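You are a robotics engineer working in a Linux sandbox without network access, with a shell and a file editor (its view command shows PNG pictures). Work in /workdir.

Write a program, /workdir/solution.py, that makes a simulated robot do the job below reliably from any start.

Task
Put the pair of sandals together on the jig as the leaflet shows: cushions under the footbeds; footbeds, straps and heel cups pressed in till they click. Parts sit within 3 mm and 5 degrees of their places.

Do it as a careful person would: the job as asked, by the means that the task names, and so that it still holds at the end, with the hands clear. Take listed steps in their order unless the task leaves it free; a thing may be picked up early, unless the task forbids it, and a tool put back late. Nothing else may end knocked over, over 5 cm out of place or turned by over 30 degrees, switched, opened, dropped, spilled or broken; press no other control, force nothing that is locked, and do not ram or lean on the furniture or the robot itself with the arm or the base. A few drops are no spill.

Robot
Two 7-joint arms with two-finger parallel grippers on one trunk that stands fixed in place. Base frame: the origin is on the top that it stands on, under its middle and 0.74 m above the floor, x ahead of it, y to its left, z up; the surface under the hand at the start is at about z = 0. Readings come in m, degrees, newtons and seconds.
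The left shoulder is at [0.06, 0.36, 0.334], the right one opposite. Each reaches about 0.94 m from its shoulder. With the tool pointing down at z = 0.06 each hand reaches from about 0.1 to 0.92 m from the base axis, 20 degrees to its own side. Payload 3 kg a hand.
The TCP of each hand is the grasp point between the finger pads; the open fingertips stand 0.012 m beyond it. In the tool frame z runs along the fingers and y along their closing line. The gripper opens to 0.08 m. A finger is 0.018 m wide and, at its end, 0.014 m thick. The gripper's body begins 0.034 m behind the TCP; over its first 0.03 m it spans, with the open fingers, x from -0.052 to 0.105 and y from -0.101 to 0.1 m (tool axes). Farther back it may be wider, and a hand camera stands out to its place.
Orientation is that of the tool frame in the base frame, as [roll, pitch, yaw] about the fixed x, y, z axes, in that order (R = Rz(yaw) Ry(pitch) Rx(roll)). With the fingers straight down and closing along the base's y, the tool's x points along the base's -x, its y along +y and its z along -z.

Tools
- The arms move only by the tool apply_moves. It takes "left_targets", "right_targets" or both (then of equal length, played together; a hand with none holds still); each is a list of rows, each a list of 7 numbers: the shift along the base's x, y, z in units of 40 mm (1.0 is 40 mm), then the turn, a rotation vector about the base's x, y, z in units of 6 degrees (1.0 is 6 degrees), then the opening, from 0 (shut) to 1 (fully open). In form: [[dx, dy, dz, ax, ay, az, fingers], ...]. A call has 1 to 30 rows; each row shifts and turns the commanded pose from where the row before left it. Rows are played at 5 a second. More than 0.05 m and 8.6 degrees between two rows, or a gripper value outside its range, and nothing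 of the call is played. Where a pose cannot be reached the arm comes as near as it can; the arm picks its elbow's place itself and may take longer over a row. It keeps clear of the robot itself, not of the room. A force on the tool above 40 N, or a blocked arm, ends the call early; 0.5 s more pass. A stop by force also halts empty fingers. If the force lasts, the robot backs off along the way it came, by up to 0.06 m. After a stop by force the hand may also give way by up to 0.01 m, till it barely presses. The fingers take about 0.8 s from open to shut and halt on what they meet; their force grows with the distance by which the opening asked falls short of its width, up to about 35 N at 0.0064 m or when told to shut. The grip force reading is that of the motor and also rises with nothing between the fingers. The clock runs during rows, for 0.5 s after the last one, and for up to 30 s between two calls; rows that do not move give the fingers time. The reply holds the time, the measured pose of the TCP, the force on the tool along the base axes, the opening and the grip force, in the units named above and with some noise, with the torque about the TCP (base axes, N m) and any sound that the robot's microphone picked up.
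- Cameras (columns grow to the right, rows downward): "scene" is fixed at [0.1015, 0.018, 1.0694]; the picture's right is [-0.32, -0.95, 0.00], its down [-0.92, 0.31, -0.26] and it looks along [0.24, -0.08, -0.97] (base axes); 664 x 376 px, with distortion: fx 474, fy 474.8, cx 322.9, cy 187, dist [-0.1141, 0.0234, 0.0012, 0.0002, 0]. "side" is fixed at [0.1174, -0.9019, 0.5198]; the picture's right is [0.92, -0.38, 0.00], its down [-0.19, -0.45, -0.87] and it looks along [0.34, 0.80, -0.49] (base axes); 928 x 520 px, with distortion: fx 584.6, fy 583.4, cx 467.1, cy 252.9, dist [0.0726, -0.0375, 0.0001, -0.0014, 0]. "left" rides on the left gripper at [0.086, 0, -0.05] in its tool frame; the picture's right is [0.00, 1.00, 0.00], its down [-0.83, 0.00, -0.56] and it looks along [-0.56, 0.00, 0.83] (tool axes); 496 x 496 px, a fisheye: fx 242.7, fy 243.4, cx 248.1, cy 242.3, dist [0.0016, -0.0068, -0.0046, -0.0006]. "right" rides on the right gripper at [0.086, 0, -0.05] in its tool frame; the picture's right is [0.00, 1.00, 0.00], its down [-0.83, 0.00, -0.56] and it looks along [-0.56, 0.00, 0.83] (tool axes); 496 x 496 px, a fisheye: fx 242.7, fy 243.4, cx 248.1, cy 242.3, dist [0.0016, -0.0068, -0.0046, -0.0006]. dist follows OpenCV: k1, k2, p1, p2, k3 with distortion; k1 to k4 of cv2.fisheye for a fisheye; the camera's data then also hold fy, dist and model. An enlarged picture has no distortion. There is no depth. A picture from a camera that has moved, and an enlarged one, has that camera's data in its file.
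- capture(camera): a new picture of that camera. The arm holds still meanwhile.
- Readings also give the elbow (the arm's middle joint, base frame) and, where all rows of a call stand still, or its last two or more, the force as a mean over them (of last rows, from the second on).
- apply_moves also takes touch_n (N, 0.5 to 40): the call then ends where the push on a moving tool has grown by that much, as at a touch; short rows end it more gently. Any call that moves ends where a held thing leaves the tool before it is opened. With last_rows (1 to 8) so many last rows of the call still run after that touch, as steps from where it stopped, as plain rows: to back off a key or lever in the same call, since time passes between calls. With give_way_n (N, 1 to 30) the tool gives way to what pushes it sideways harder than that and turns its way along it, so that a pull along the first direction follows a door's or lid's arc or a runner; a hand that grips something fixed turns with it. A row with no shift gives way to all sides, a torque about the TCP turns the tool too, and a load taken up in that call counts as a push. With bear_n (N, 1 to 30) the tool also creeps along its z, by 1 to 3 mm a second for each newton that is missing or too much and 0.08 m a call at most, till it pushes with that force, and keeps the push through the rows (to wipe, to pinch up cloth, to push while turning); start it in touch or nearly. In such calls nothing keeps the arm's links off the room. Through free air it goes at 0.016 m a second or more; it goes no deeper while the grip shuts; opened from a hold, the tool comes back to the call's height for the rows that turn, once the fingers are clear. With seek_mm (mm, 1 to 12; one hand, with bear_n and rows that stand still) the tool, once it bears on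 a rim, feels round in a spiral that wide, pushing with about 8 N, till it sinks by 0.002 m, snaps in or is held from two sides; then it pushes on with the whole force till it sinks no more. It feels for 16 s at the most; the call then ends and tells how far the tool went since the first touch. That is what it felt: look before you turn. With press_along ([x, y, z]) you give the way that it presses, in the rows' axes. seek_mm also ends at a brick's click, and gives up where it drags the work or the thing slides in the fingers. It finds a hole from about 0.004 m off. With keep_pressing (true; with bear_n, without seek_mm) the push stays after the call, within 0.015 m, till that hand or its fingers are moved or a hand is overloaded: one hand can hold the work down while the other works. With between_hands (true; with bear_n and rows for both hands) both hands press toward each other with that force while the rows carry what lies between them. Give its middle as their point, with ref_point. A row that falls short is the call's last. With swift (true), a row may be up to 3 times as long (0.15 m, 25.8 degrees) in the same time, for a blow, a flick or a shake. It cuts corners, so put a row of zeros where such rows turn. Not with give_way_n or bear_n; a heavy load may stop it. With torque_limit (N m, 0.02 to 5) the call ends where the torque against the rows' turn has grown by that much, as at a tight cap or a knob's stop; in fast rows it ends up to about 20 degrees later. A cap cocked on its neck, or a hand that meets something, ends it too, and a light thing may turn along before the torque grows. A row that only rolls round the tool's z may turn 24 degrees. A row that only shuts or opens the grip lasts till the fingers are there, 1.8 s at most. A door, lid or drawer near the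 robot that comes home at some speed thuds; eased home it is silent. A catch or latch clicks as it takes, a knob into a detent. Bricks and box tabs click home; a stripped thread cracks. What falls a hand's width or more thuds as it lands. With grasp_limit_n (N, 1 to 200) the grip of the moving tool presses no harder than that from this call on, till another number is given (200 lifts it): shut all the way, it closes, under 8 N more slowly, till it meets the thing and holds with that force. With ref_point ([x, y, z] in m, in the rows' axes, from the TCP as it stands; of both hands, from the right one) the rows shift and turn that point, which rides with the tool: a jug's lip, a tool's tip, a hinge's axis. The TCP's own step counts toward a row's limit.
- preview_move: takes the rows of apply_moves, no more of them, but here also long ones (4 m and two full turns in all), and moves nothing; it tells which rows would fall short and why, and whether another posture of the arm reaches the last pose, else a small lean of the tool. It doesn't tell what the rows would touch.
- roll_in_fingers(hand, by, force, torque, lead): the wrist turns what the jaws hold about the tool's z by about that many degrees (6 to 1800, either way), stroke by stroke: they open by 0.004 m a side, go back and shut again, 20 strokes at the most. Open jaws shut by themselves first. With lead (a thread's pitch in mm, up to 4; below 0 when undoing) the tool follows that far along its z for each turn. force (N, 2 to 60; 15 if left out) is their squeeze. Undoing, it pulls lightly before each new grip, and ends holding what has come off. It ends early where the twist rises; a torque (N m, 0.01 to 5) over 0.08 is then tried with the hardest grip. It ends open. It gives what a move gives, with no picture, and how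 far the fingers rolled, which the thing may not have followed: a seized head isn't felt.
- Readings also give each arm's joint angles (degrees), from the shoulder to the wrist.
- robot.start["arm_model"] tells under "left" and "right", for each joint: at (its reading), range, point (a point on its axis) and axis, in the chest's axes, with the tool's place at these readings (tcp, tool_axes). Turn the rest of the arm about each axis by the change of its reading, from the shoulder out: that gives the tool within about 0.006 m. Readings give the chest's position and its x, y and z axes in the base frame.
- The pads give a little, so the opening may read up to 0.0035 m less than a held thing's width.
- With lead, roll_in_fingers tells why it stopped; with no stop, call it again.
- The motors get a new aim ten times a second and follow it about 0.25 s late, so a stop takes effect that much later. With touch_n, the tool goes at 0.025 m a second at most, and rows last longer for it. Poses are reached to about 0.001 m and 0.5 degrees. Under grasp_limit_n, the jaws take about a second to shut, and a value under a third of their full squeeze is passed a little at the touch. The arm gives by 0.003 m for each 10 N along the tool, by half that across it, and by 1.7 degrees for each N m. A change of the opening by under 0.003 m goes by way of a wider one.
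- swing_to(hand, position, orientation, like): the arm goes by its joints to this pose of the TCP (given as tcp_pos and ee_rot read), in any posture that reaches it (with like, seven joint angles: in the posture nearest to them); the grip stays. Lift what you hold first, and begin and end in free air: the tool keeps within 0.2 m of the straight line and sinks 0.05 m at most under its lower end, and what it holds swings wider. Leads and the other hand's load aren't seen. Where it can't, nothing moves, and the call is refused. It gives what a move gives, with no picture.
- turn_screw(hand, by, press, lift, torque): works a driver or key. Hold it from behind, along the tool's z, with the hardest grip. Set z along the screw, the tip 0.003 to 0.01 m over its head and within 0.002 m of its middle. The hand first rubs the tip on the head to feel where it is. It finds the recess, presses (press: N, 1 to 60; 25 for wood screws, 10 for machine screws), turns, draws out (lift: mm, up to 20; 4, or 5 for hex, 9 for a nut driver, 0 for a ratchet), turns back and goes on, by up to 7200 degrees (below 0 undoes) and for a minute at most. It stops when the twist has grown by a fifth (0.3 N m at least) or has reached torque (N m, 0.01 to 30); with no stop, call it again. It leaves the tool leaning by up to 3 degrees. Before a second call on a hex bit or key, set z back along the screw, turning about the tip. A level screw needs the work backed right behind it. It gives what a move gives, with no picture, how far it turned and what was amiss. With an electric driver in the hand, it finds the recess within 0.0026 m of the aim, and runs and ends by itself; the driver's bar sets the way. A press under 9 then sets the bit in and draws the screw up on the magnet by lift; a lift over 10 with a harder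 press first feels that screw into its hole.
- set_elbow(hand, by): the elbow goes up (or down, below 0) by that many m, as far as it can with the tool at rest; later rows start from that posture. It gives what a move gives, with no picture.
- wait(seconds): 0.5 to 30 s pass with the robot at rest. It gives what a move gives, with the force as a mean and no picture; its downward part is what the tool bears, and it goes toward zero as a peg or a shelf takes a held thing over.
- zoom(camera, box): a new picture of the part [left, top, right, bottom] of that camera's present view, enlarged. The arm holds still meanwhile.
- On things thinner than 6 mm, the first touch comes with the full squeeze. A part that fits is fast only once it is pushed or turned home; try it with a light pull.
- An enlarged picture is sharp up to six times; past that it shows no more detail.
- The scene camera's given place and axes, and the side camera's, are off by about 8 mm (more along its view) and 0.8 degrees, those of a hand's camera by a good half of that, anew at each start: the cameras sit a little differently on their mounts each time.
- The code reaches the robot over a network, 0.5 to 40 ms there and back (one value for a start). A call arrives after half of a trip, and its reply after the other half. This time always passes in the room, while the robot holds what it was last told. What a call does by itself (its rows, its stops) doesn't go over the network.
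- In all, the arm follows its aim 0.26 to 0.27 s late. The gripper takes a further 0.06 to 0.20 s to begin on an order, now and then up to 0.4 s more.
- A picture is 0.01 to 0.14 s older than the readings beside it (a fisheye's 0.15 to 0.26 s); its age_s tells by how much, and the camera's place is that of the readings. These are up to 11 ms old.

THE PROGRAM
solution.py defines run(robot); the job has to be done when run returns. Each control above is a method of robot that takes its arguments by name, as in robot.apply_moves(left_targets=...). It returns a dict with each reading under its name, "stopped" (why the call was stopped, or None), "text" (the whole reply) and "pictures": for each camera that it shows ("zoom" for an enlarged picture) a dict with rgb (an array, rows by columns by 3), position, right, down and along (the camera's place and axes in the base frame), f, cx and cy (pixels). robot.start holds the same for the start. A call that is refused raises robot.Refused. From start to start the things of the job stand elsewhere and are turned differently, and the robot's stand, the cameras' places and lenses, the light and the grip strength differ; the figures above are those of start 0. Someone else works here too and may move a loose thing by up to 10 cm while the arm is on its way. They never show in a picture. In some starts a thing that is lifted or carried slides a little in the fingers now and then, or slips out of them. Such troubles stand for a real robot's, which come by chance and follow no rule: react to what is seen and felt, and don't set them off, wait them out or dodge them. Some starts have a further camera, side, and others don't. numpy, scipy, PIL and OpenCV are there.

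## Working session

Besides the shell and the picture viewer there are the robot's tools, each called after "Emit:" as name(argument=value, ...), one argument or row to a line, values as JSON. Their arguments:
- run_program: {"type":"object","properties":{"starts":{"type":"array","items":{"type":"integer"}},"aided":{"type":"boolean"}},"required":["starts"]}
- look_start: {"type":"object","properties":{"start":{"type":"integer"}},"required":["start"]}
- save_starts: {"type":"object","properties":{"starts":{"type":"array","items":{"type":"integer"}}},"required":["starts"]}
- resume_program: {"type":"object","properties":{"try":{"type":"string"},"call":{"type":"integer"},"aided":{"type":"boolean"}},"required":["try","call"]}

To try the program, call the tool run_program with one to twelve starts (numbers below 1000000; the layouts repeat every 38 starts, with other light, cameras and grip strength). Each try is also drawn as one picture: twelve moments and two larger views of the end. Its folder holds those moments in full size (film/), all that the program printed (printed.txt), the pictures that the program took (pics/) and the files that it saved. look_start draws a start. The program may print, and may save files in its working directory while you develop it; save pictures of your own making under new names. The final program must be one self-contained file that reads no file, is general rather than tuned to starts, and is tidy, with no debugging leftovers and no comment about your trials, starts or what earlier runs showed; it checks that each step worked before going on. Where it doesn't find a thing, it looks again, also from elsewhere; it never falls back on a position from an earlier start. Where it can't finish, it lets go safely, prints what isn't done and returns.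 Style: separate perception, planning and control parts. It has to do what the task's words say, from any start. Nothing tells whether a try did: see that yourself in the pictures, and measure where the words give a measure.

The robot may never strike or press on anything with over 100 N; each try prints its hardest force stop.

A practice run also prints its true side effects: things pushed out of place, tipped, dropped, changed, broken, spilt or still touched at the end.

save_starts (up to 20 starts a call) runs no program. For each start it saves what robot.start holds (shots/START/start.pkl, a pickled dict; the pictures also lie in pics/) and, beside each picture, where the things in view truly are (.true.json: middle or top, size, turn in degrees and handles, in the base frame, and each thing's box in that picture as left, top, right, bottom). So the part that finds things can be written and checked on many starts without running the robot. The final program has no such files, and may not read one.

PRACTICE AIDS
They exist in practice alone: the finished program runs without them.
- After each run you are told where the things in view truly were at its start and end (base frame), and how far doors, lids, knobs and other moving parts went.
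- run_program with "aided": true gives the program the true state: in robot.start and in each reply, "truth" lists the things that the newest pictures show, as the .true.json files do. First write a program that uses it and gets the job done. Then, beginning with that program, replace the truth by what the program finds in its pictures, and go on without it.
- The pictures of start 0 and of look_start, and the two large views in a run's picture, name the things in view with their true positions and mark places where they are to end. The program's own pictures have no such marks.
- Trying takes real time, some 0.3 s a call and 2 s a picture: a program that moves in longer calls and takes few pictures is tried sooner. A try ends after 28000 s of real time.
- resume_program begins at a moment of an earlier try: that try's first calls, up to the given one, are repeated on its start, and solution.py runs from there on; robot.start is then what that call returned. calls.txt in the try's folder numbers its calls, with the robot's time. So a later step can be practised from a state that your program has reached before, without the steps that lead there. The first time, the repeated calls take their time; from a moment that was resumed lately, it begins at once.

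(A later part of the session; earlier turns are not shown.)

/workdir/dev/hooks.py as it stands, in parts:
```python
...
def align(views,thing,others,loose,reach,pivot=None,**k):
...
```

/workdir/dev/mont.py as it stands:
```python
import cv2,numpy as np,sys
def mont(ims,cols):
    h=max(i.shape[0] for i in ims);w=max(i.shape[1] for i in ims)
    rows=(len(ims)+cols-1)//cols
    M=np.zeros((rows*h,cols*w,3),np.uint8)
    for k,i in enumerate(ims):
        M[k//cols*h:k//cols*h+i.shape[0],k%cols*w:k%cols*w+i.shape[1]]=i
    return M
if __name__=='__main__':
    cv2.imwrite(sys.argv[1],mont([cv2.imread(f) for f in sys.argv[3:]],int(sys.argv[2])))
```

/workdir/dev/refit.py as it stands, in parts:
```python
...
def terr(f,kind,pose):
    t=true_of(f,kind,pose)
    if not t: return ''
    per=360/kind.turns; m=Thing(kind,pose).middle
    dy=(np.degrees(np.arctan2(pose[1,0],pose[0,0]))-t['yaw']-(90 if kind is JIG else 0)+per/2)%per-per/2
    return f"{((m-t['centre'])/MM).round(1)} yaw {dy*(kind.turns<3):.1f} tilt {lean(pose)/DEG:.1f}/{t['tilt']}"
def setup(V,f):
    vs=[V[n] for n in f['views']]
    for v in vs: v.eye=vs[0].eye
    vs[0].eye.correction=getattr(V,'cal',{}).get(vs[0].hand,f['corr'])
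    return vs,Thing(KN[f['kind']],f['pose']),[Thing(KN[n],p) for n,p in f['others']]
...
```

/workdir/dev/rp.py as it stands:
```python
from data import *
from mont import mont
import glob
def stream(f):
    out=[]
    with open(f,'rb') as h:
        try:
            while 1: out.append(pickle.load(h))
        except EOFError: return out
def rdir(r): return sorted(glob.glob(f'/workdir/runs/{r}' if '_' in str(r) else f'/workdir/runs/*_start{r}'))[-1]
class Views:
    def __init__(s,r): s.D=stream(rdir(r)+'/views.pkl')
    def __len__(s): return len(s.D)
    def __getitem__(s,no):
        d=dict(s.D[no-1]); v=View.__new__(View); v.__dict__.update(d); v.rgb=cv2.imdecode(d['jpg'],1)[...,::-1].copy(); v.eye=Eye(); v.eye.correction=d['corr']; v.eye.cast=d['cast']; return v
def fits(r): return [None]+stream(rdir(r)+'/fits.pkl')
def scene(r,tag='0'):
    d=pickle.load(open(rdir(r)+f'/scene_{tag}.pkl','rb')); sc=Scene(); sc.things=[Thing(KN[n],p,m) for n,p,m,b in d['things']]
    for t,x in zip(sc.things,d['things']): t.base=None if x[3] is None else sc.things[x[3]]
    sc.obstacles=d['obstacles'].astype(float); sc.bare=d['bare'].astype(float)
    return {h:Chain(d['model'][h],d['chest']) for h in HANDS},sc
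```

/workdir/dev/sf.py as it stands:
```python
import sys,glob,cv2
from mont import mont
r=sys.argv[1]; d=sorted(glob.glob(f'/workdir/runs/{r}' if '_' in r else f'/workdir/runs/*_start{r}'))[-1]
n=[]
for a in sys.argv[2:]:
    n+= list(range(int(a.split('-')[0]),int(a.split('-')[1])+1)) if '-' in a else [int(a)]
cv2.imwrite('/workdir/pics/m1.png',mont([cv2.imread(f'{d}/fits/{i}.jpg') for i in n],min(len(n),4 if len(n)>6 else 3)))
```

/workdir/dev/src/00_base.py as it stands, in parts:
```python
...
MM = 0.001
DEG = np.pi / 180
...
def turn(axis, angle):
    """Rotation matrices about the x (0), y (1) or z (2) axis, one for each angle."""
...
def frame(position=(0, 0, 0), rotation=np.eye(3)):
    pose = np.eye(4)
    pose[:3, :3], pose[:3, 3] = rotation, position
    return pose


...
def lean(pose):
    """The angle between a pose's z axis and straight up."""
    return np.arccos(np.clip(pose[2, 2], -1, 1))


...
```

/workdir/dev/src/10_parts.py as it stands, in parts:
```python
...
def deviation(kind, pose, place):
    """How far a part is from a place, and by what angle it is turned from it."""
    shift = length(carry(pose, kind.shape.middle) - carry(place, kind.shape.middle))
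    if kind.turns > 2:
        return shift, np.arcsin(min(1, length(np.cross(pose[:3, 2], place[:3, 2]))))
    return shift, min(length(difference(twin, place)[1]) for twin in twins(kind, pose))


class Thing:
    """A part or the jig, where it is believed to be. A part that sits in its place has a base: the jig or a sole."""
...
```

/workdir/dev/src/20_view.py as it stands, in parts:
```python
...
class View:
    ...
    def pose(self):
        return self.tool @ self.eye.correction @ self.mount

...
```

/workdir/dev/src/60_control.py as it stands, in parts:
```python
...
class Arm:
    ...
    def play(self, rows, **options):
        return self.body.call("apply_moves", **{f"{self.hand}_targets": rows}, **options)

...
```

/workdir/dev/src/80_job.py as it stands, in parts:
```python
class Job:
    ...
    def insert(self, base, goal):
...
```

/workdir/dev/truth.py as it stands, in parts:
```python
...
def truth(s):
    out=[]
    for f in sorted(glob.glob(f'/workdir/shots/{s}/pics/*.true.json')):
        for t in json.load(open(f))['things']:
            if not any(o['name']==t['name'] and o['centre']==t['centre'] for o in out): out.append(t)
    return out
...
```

View /workdir/pics/m1.png

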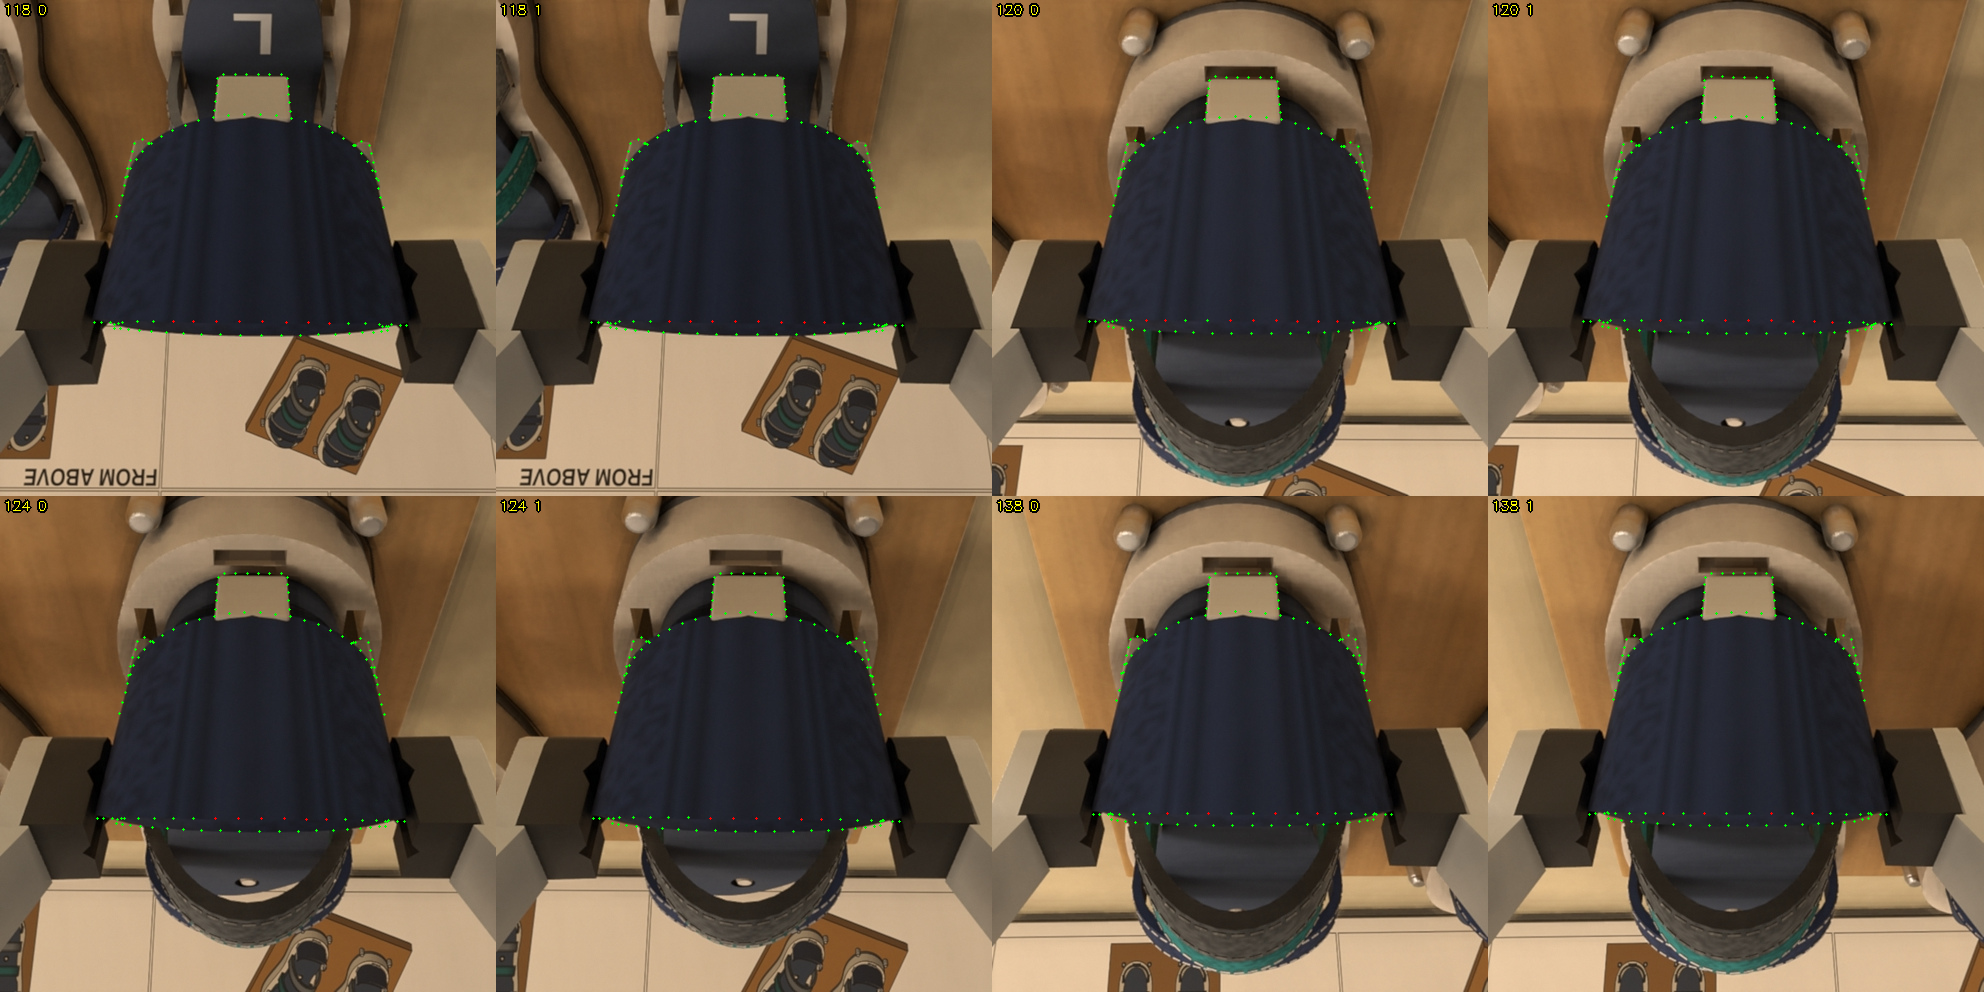

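```bash
cd /workdir/dev; cat truth.py t_plan.py; python - <<'E'
from truth import truth
print({(t['name'],t.get('tilt')) for s in range(38) for t in truth(s)})
E
grep -n "SETBACK\|track.*cushion" ../runs/026_start14/dev.txt | tail -12 | cut -c1-200; cat /tmp/e.py | head -30
```

```text
import json,glob,pickle,numpy as np
def truth(s):
    out=[]
    for f in sorted(glob.glob(f'/workdir/shots/{s}/pics/*.true.json')):
        for t in json.load(open(f))['things']:
            if not any(o['name']==t['name'] and o['centre']==t['centre'] for o in out): out.append(t)
    return out
if __name__=='__main__':
    names={}
    for s in range(38):
        T=truth(s)
        st=pickle.load(open(f'/workdir/shots/{s}/start.pkl','rb'))
        j=[t for t in T if t['name']=='sandal jig']
        print(s,len(T),j[0]['centre'] if j else None,j[0]['yaw'] if j else None,list(st['pictures']),st['pictures']['scene']['position'],st['pictures']['scene']['f'],st['pictures']['left']['f'],st['left_tcp_pos'],st['right_tcp_pos'],st['chest position'],st['arm_model']['left']['point'][0])
        for t in T: names.setdefault(t['name'],[]).append(t)
    for n,L in names.items():
        c=np.array([t['centre'] for t in L]);print(n,len(L),c.min(0),c.max(0),set(tuple(t['size']) for t in L),set(t['tilt'] for t in L),set(k for t in L for k in t))
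        if 'sole' in n or 'footbed' in n or 'ankle' in n: print([t['yaw'] for t in L])
from data import *
import time,sys
def scene_for(s):
    st=pickle.load(open(f'/workdir/shots/{s}/start.pkl','rb'))
    chains={h:Chain(st['arm_model'][h],st['chest position']) for h in HANDS}
    sc=Scene(); 
    for t in truth(s):
        k=tkind(t['name']); p=tpose(t)
        if t['tilt']>5: p=frame((*t['centre'][:2],0),turn(2,t['yaw']*DEG))@rests(k)[1]
        sc.things.append(Thing(k,p))
    j=sc.all_of(JIG)[0].middle
    an=[t.middle[0] for t in sc.all_of(STRAPS[2])]
    x0=max(.535,max(an)+.04) if s!=25 else .5
    P=lattice(np.arange(x0,x0+.15,.003),j[1]+np.arange(-.21,.21,.003)); W=lattice([.76],np.arange(-1,.7,.003),[1.])
    sc.obstacles=np.r_[np.c_[P,(P[:,0]-x0)*1.73],W,lattice(np.arange(-.05,.08,.003),np.arange(-.04,.04,.003),[.1])]
    sc.bare=lattice(np.arange(.1,.66,.005),j[1]+np.arange(-.42,.42,.005),[0])
    return chains,sc
def desc(t): return f"{t.hand[0]}{t.part.kind.holds.index(t.hold) if t.hold is not t.part.kind.holds[0] else ''}{'/%d'%round(lean(t.pick.tool@frame(rotation=DOWN))/DEG) if t.pick.tool[2,2]>-.999 else ''}:{t.cost:.0f}"
if __name__=='__main__':
  for s in map(int,sys.argv[1:]):
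    chains,sc=scene_for(s); t0=time.time(); o=[]
    for kind,side in STEPS:
        base=sc.base_for(kind,side); seat=seat_on(base,kind); parts=sc.loose(kind)
        if not parts: o.append('.'); continue
        t=cheapest(Planner(chains,sc,p).to_seat(p,seat) for p in parts); part=t.part if t else parts[0]
        if t: o.append(desc(t))
        else:
            r=Planner(chains,sc,part).relay(part,seat); o.append(f'RELAY[{desc(r)}]' if r else f'NONE[{kind.name} {part.middle[:2]}]')
        part.pose=seat; part.base=base
    print(s,' '.join(o),round(time.time()-t0),flush=True)
{('heel cushion', 0), ('instep strap', 0), ('ankle strap', 0), ('toe strap', 0), ('heel cup', 0), ('ball cushion', 0), ('instep strap', 90), ('right footbed', 0), ('left sandal sole', 0), ('left footbed', 0), ('right sandal sole', 0), ('sandal jig', 0)}
154:  294.9   #20 track heel cushion e0.87 c0.98 s1.00 d [-0.2 -0.  -0.   0.   0.   0. ] TRUE-err [ 0.1  0.4 -0.5] yaw -0.0 tilt 0.0/0 
180:  320.4   #26 track heel cushion e0.83 c0.75 s0.68 d [ 0.7  0.9  1.1  1.2  4.6 -0. ] TRUE-err [ 1.3 -0.5  1.7] yaw -0.0 tilt 4.7/0 
188:  332.9   #27 track ball cushion e0.02 c0.01 s1.00 d [ 5.9 -0.2  0.1  0.   0.   0. ] TRUE-err [63.5 -0.2 -0.5] yaw -0.0 tilt 0.0/0 
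189:  332.9 SETBACK in pick : the ball cushion isn't where it was [-74.   7.   1. 164.  -1.   9. -56.]
197:  342.6   #28 track ball cushion e0.91 c0.97 s1.00 d [ 0.8 -0.3  0.1  0.   0.   0. ] TRUE-err [ 0.6 -0.3 -0.4] yaw -0.0 tilt 0.0/0 
199:  344.9   #29 track ball cushion e0.91 c0.95 s1.00 d [-0.  -0.2 -0.1  0.   0.   0. ] TRUE-err [ 0.6 -0.5 -0.5] yaw -0.0 tilt 0.0/0 
221:  366.2   #35 track ball cushion e0.89 c0.87 s0.64 d [-0.7 -1.9  0.4  0.  -1.3  0. ] TRUE-err [-0.6  0.2  0.8] yaw -0.0 tilt 1.3/0 
226:  372.9   #36 track heel cushion e0.85 c0.91 s1.00 d [1.4 0.8 0.1 0.  0.  0. ] TRUE-err [ 0.1  0.2 -0.4] yaw 0.0 tilt 0.0/0 
229:  376.1   #37 track heel cushion e0.86 c0.92 s1.00 d [-0.  0. -0.  0.  0.  0.] TRUE-err [ 0.1  0.3 -0.4] yaw 0.0 tilt 0.0/0 
273:  414.1   #47 track heel cushion e0.89 c0.71 s0.91 d [-0.4  0.3  3.5 -1.2 -2.1 -0. ] TRUE-err [-0.7  2.2  3.9] yaw 0.0 tilt 2.3/0 
274:  414.1 SETBACK in insert : it doesn't sit right [-24. -12.   2. 170.   4.  42.   4.]
275:  414.1 SETBACK in step : the heel cushion couldn't be put in [-24. -12.   2. 170.   4.  42.   4.]
import sys; sys.path.insert(0,'/workdir/dev')
from rp import *
ch,sc=scene('026_start0','end')
O=sc.obstacles; O=O[(abs(O[:,1]+.09)<.15)&(O[:,2]<1)&(O[:,0]>.45)]
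print('board front x by height',[(round(z,2),round(O[abs(O[:,2]-z)<.012,0].min(),3)) for z in np.arange(.02,.3,.03) if (abs(O[:,2]-z)<.012).any()])
for part in sc.loose(STRAPS[2]):
    P=Planner(ch,sc,part); print(part.middle)
    for hold in part.kind.holds:
      for sg in (1,-1):
        o=[]
        for tilt in sorted(P.TILTS):
            axis=sg*part.pose[:3,:3]@hold.axis; down=unit(axis*axis[2]-Z); R=np.transpose([np.cross(axis,down),axis,down])@turn(1,tilt)
            tool=frame(carry(part.pose,np.multiply(hold.point,MM))-hold.rise*MM*down,R)
            a=bool(P.room(tool,hold.width*MM)); goals=twins(part.kind,seat_on(sc.base_for(part.kind,-1),part.kind))
            b=''.join(str(int(bool(P.room(g@inverse(part.pose)@tool,hold.width*MM)))) for g in goals); g=P.grasp(part,hold,axis,tilt,goals)
            o.append(f"{tilt/DEG:.0f}:{int(a)}{b}{'G'+''.join(h[0] for h in HANDS if P.stop(h,g,part,hold.width*MM)) if g is not None else ''}")
        print(hold.point[2],hold.axis,sg,' '.join(o))
ch,sc=scene('026_start12'); P=Planner(ch,sc)
for h,q in (('right',[39,43,38,116,-38,24,-19]),('right',[59,36,20,118,-5,18,-41]),('left',[58,67,26,57,-12,62,82]),('right',[29,55,56,98,-47,50,68]),('right',[29,55,53,105,-40,47,-78])):
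    c=ch[h]; q=np.radians(q)*c.signs; B=c.balls(q)[0]; F=P.pilots[h].fixtures; D=length(B[:,None]-F[:,:3])-Chain.RADII[:,None]-F[:,3]; i,j=np.unravel_index(D.argmin(),D.shape)
    print(h,c.tool(q)[:3,3],'gap',D.min().round(3),Chain.BALLS[i],F[j])
bad=[]
for s in range(38):
    T=truth(s); j=tpose([t for t in T if 'jig' in t['name']][0])
    for n in ('heel cushion','ball cushion','toe strap','instep strap','ankle strap'):
        L=[t['centre'][1] for t in T if t['name']==n]
        if len(L)==2 and L[0]<L[1]: bad.append((s,n))
print(bad)
```

```bash
cd /workdir/dev; cat > /tmp/sc.py <<'E'
import sys; sys.path.insert(0,'/workdir/dev')
from refit import *
for r in sys.argv[1:]:
    V=Views(r); F=fits(r)
    for n,f in enumerate(F):
        if f and f['who']=='track' and f['loose'][3]>0:
            vs,t,o=setup(V,f)
            if 'cushion' not in f['kind'] and r!='026_start12': continue
            a=align(vs,t,o,play(.7,.7,.3,.3,.3,.5),1.5*MM); b=align(vs,t,o,play(2,2,2,6,6,2),3*MM); d=deviation(t.kind,b.pose,t.pose)
            print(r,n,f['kind'],f'tight {a.edges:.2f} {a.colour:.2f} free {b.edges:.2f} {b.colour:.2f} dev {d[0]/MM:.1f} {d[1]/DEG:.1f}',terr(f,t.kind,a.pose))
E
timeout 500 python /tmp/sc.py 026_start{0,1,12,14} 023_start{1,4,11} 022_start{2,3}
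```

```text
026_start0 26 heel cushion tight 0.88 0.70 free 0.80 0.70 dev 2.5 4.7 [ 0.9 -0.1  0.6] yaw -0.0 tilt 0.4/0
026_start0 34 ball cushion tight 0.86 0.80 free 0.90 0.77 dev 2.0 1.8 [-0.2 -0.2  0.5] yaw 0.0 tilt 0.3/0
026_start0 46 heel cushion tight 0.87 0.62 free 0.84 0.53 dev 2.0 5.7 [-0.3 -0.   0.5] yaw -0.0 tilt 0.3/0
026_start0 58 ball cushion tight 0.83 0.52 free 0.85 0.52 dev 1.5 4.3 [-0.3 -0.3  0.3] yaw -0.0 tilt 0.3/180
026_start1 30 heel cushion tight 0.89 0.76 free 0.75 0.69 dev 2.6 4.5 [-0.1  0.8  0.3] yaw -0.0 tilt 0.2/0
026_start1 38 ball cushion tight 0.87 0.80 free 0.84 0.85 dev 1.8 3.8 [-0.7 -0.3  0.9] yaw 0.0 tilt 0.6/0
026_start1 46 heel cushion tight 0.81 0.87 free 0.86 0.75 dev 1.9 8.8 [-0.5  0.4  1. ] yaw 0.0 tilt 0.5/0
026_start1 54 ball cushion tight 0.79 0.85 free 0.89 0.81 dev 0.7 3.5 [-1.  -0.1  0.9] yaw 0.0 tilt 0.3/0
026_start12 10 left sole tight 0.88 0.78 free 0.88 0.78 dev 1.1 0.1 [0.1 0.5 0.1] yaw -0.1 tilt 0.1/0
026_start12 18 right sole tight 0.87 0.81 free 0.87 0.81 dev 0.7 0.3 [-0.1  0.3  0.1] yaw 0.1 tilt 0.1/0
026_start12 26 heel cushion tight 0.90 0.83 free 0.84 0.71 dev 2.1 3.9 [0.1 0.  0.8] yaw 0.0 tilt 0.2/0
026_start12 34 ball cushion tight 0.91 0.85 free 0.92 0.86 dev 0.8 1.9 [ 0.5 -0.4  0.4] yaw 0.0 tilt 0.4/0
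026_start12 42 heel cushion tight 0.93 0.58 free 0.94 0.61 dev 1.3 0.8 [ 0.7 -0.1  0.3] yaw -0.0 tilt 0.3/0
026_start12 50 ball cushion tight 0.94 0.67 free 0.93 0.64 dev 1.1 1.7 [0.5 0.1 0.3] yaw 0.0 tilt 0.3/0
026_start12 58 left footbed tight 0.82 0.98 free 0.83 0.98 dev 1.1 0.5 [-1.  -0.1  0.4] yaw 0.3 tilt 0.1/0
026_start12 66 right footbed tight 0.80 0.99 free 0.81 0.98 dev 0.9 0.3 [-0.9  0.5  0.2] yaw 0.3 tilt 0.1/0
026_start12 74 toe strap tight 0.79 0.87 free 0.80 0.87 dev 0.5 0.9 [-0.3 -0.1 -0.4] yaw -0.1 tilt 0.1/0
026_start12 82 toe strap tight 0.77 0.88 free 0.71 0.86 dev 1.9 7.0 [ 0.2  0.3 -0.9] yaw -0.6 tilt 0.1/0
026_start12 90 instep strap tight 0.89 0.89 free 0.89 0.89 dev 0.5 0.2 [ 0.5 -0.1 -0.3] yaw -0.3 tilt 0.1/0
026_start12 98 instep strap tight 0.94 0.83 free 0.94 0.85 dev 1.0 1.1 [-0.2 -0.8 -0.4] yaw -0.7 tilt 0.1/0
026_start12 106 ankle strap tight 0.84 0.76 free 0.84 0.76 dev 0.6 0.5 [0.4 0.1 0.1] yaw -0.1 tilt 0.1/0
026_start12 114 ankle strap tight 0.86 0.71 free 0.86 0.72 dev 0.6 0.4 [-0.2  0.4  0.5] yaw -0.2 tilt 0.0/0
026_start12 132 heel cup tight 0.83 0.98 free 0.83 0.98 dev 0.5 0.2 [-240.4 -230.2   29.5] yaw -72.2 tilt 0.2/0
026_start12 142 heel cup tight 0.83 0.98 free 0.83 0.98 dev 0.7 0.5 [ 0.3  0.2 -0.6] yaw 0.5 tilt 0.0/0
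026_start14 26 heel cushion tight 0.87 0.74 free 0.84 0.75 dev 1.5 5.6 [-0.1 -0.8  0.5] yaw -0.0 tilt 0.3/0
026_start14 35 ball cushion tight 0.90 0.84 free 0.89 0.88 dev 2.1 1.4 [-0.2  0.3  0.5] yaw -0.0 tilt 0.1/0
026_start14 47 heel cushion tight 0.81 0.81 free 0.89 0.68 dev 2.9 3.6 [0.2 1.4 1. ] yaw 0.0 tilt 0.2/0
023_start1 32 heel cushion tight 0.92 0.81 free 0.87 0.72 dev 1.4 5.5 [-0.7  0.7  0.4] yaw -0.0 tilt 0.2/0
023_start1 40 ball cushion tight 0.91 0.38 free 0.89 0.41 dev 1.0 2.0 [-0.   0.   0.4] yaw 0.0 tilt 0.2/0
023_start4 30 heel cushion tight 0.83 0.51 free 0.86 0.52 dev 1.0 5.6 [ 1.2 -0.4  0.7] yaw 0.0 tilt 0.2/0
023_start4 42 ball cushion tight 0.70 0.72 free 0.91 0.73 dev 0.6 4.0 [-0.5 -2.2  1.3] yaw 0.0 tilt 0.5/0
023_start4 56 heel cushion tight 0.85 0.85 free 0.87 0.78 dev 1.5 7.1 [ 0.5 -0.3 -0.1] yaw -0.0 tilt 0.1/0
023_start11 34 heel cushion tight 0.80 0.77 free 0.86 0.72 dev 1.1 6.9 [ 0.5 -0.6  0.4] yaw -0.0 tilt 0.2/0
023_start11 42 ball cushion tight 0.90 0.47 free 0.79 0.55 dev 2.4 4.2 [0.7 0.8 0.3] yaw 0.0 tilt 0.1/0
023_start11 58 heel cushion tight 0.87 0.52 free 0.84 0.57 dev 1.6 5.4 [-0.8  1.   0.1] yaw -0.0 tilt 0.4/0
022_start2 33 heel cushion tight 0.66 0.67 free 0.70 0.55 dev 3.3 1.9 [-0.6 -0.3 -4.1] yaw -0.0 tilt 0.2/25
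022_start3 28 heel cushion tight 0.64 0.76 free 0.68 0.57 dev 2.2 7.0 [ 1.3  1.2 -4.1] yaw 0.0 tilt 0.2/24
```

```bash
cd /workdir/dev; cat > /tmp/sc.py <<'E'
import sys; sys.path.insert(0,'/workdir/dev')
from refit import *
for r in sys.argv[1:]:
    V=Views(r); F=fits(r)
    for n,f in enumerate(F):
        if f and f['who']=='track' and f['loose'][3]>0 and 'cushion' in f['kind']:
            vs,t,o=setup(V,f)
            a=align(vs,t,o,play(.7,.7,.3,.3,.3,.5),1.5*MM)
            b=max((align(vs,Thing(t.kind,t.pose@frame(rotation=R)@frame((4*MM,0,5*MM),turn(1,-20*DEG))),o,play(2,2,1,3,3,0),3*MM) for R in turn(2,np.arange(8)*45*DEG)),key=lambda m:m.edges*(lean(m.pose)>12*DEG)); d=deviation(t.kind,b.pose,t.pose)
            print(r,n,f['kind'],f'tight {a.edges:.2f} {a.colour:.2f} tilted {b.edges:.2f} {b.colour:.2f} dev {d[0]/MM:.1f} {d[1]/DEG:.1f}',terr(f,t.kind,a.pose)[-6:])
E
timeout 500 python /tmp/sc.py 026_start{0,1,14} 023_start{4,11} 022_start{2,3}; grep -n "#5[2-8]" ../runs/026_start0/dev.txt | cut -c1-150; python sf.py 026_start0 27 28 29 52 53 54
```

```text
026_start0 26 heel cushion tight 0.88 0.70 tilted 0.54 0.65 dev 4.8 20.8  0.4/0
026_start0 34 ball cushion tight 0.86 0.80 tilted 0.55 0.71 dev 4.4 15.2  0.3/0
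026_start0 46 heel cushion tight 0.87 0.62 tilted 0.74 0.46 dev 2.8 8.3  0.3/0
026_start0 58 ball cushion tight 0.83 0.52 tilted 0.54 0.51 dev 4.2 14.4 .3/180
026_start1 30 heel cushion tight 0.89 0.76 tilted 0.89 0.82 dev 2.4 4.2  0.2/0
026_start1 38 ball cushion tight 0.87 0.80 tilted 0.53 0.78 dev 3.9 15.0  0.6/0
026_start1 46 heel cushion tight 0.81 0.87 tilted 0.80 0.76 dev 1.8 15.2  0.5/0
026_start1 54 ball cushion tight 0.79 0.85 tilted 0.48 0.76 dev 3.6 13.0  0.3/0
026_start14 26 heel cushion tight 0.87 0.74 tilted 0.52 0.43 dev 4.2 16.2  0.3/0
026_start14 35 ball cushion tight 0.90 0.84 tilted 0.56 0.76 dev 4.5 16.4  0.1/0
026_start14 47 heel cushion tight 0.81 0.81 tilted 0.87 0.61 dev 2.7 13.5  0.2/0
023_start4 30 heel cushion tight 0.83 0.51 tilted 0.82 0.54 dev 1.8 6.8  0.2/0
023_start4 42 ball cushion tight 0.70 0.72 tilted 0.54 0.76 dev 3.9 14.0  0.5/0
023_start4 56 heel cushion tight 0.85 0.85 tilted 0.72 0.66 dev 2.3 12.2  0.1/0
023_start11 34 heel cushion tight 0.80 0.77 tilted 0.53 0.82 dev 3.5 17.2  0.2/0
023_start11 42 ball cushion tight 0.90 0.47 tilted 0.55 0.49 dev 4.4 15.6  0.1/0
023_start11 58 heel cushion tight 0.87 0.52 tilted 0.56 0.47 dev 4.3 16.5  0.4/0
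022_start2 33 heel cushion tight 0.66 0.67 tilted 0.92 0.83 dev 5.2 24.9 0.2/25
022_start3 28 heel cushion tight 0.64 0.76 tilted 0.89 0.85 dev 5.6 24.3 0.2/24
248:  384.4   #52 track ball cushion e0.85 c0.93 s1.00 d [-0.1 -0.   0.2  0.   0.   0. ] TRUE-err [ 0.1  0.5 -0.4] yaw -0.0 tilt 0.0/180 
252:  389.5   #53 measure_load ball cushion e0.89 c0.95 s0.83 d [-0.3  0.   0.1 -0.8 -0.1 -0. ] TRUE-err [-0.   0.1 -0.4] yaw 0.0 tilt 0.8/180 
255:  394.4   #54 measure_load ball cushion e0.94 c0.41 s0.86 d [ 0.2 -0.3  0.2 -0.2 -0.1  0. ] TRUE-err [ 0.1 -1.1  0.2] yaw 0.0 tilt 0.3/179 
256:  394.4   #55 track right sole e0.82 c0.75 s0.90 d [ 0.3 -0.3  0.2  0.  -0.  -0. ] TRUE-err [ 0.5 -0.1 -0. ] yaw 0.4 tilt 0.2/0 
258:  397.2   #56 measure_load ball cushion e0.92 c0.48 s0.83 d [-0.1  0.4 -0.1  0.  -0.1  0. ] TRUE-err [-0.5 -0.6 -0.5] yaw -0.0 tilt 0.4/179 
259:  397.2   #57 track right sole e0.67 c0.52 s0.61 d [-0.3  0.6 -0.2  0.  -0.  -0. ] TRUE-err [ 0.2  0.5 -0.2] yaw 0.4 tilt 0.2/0 
267:  405.5   #58 track ball cushion e0.89 c0.55 s0.80 d [-0.4 -0.4  0.   0.3 -0.6 -0. ] TRUE-err [-0.3 -0.4  0.4] yaw -0.0 tilt 0.6/180 
```

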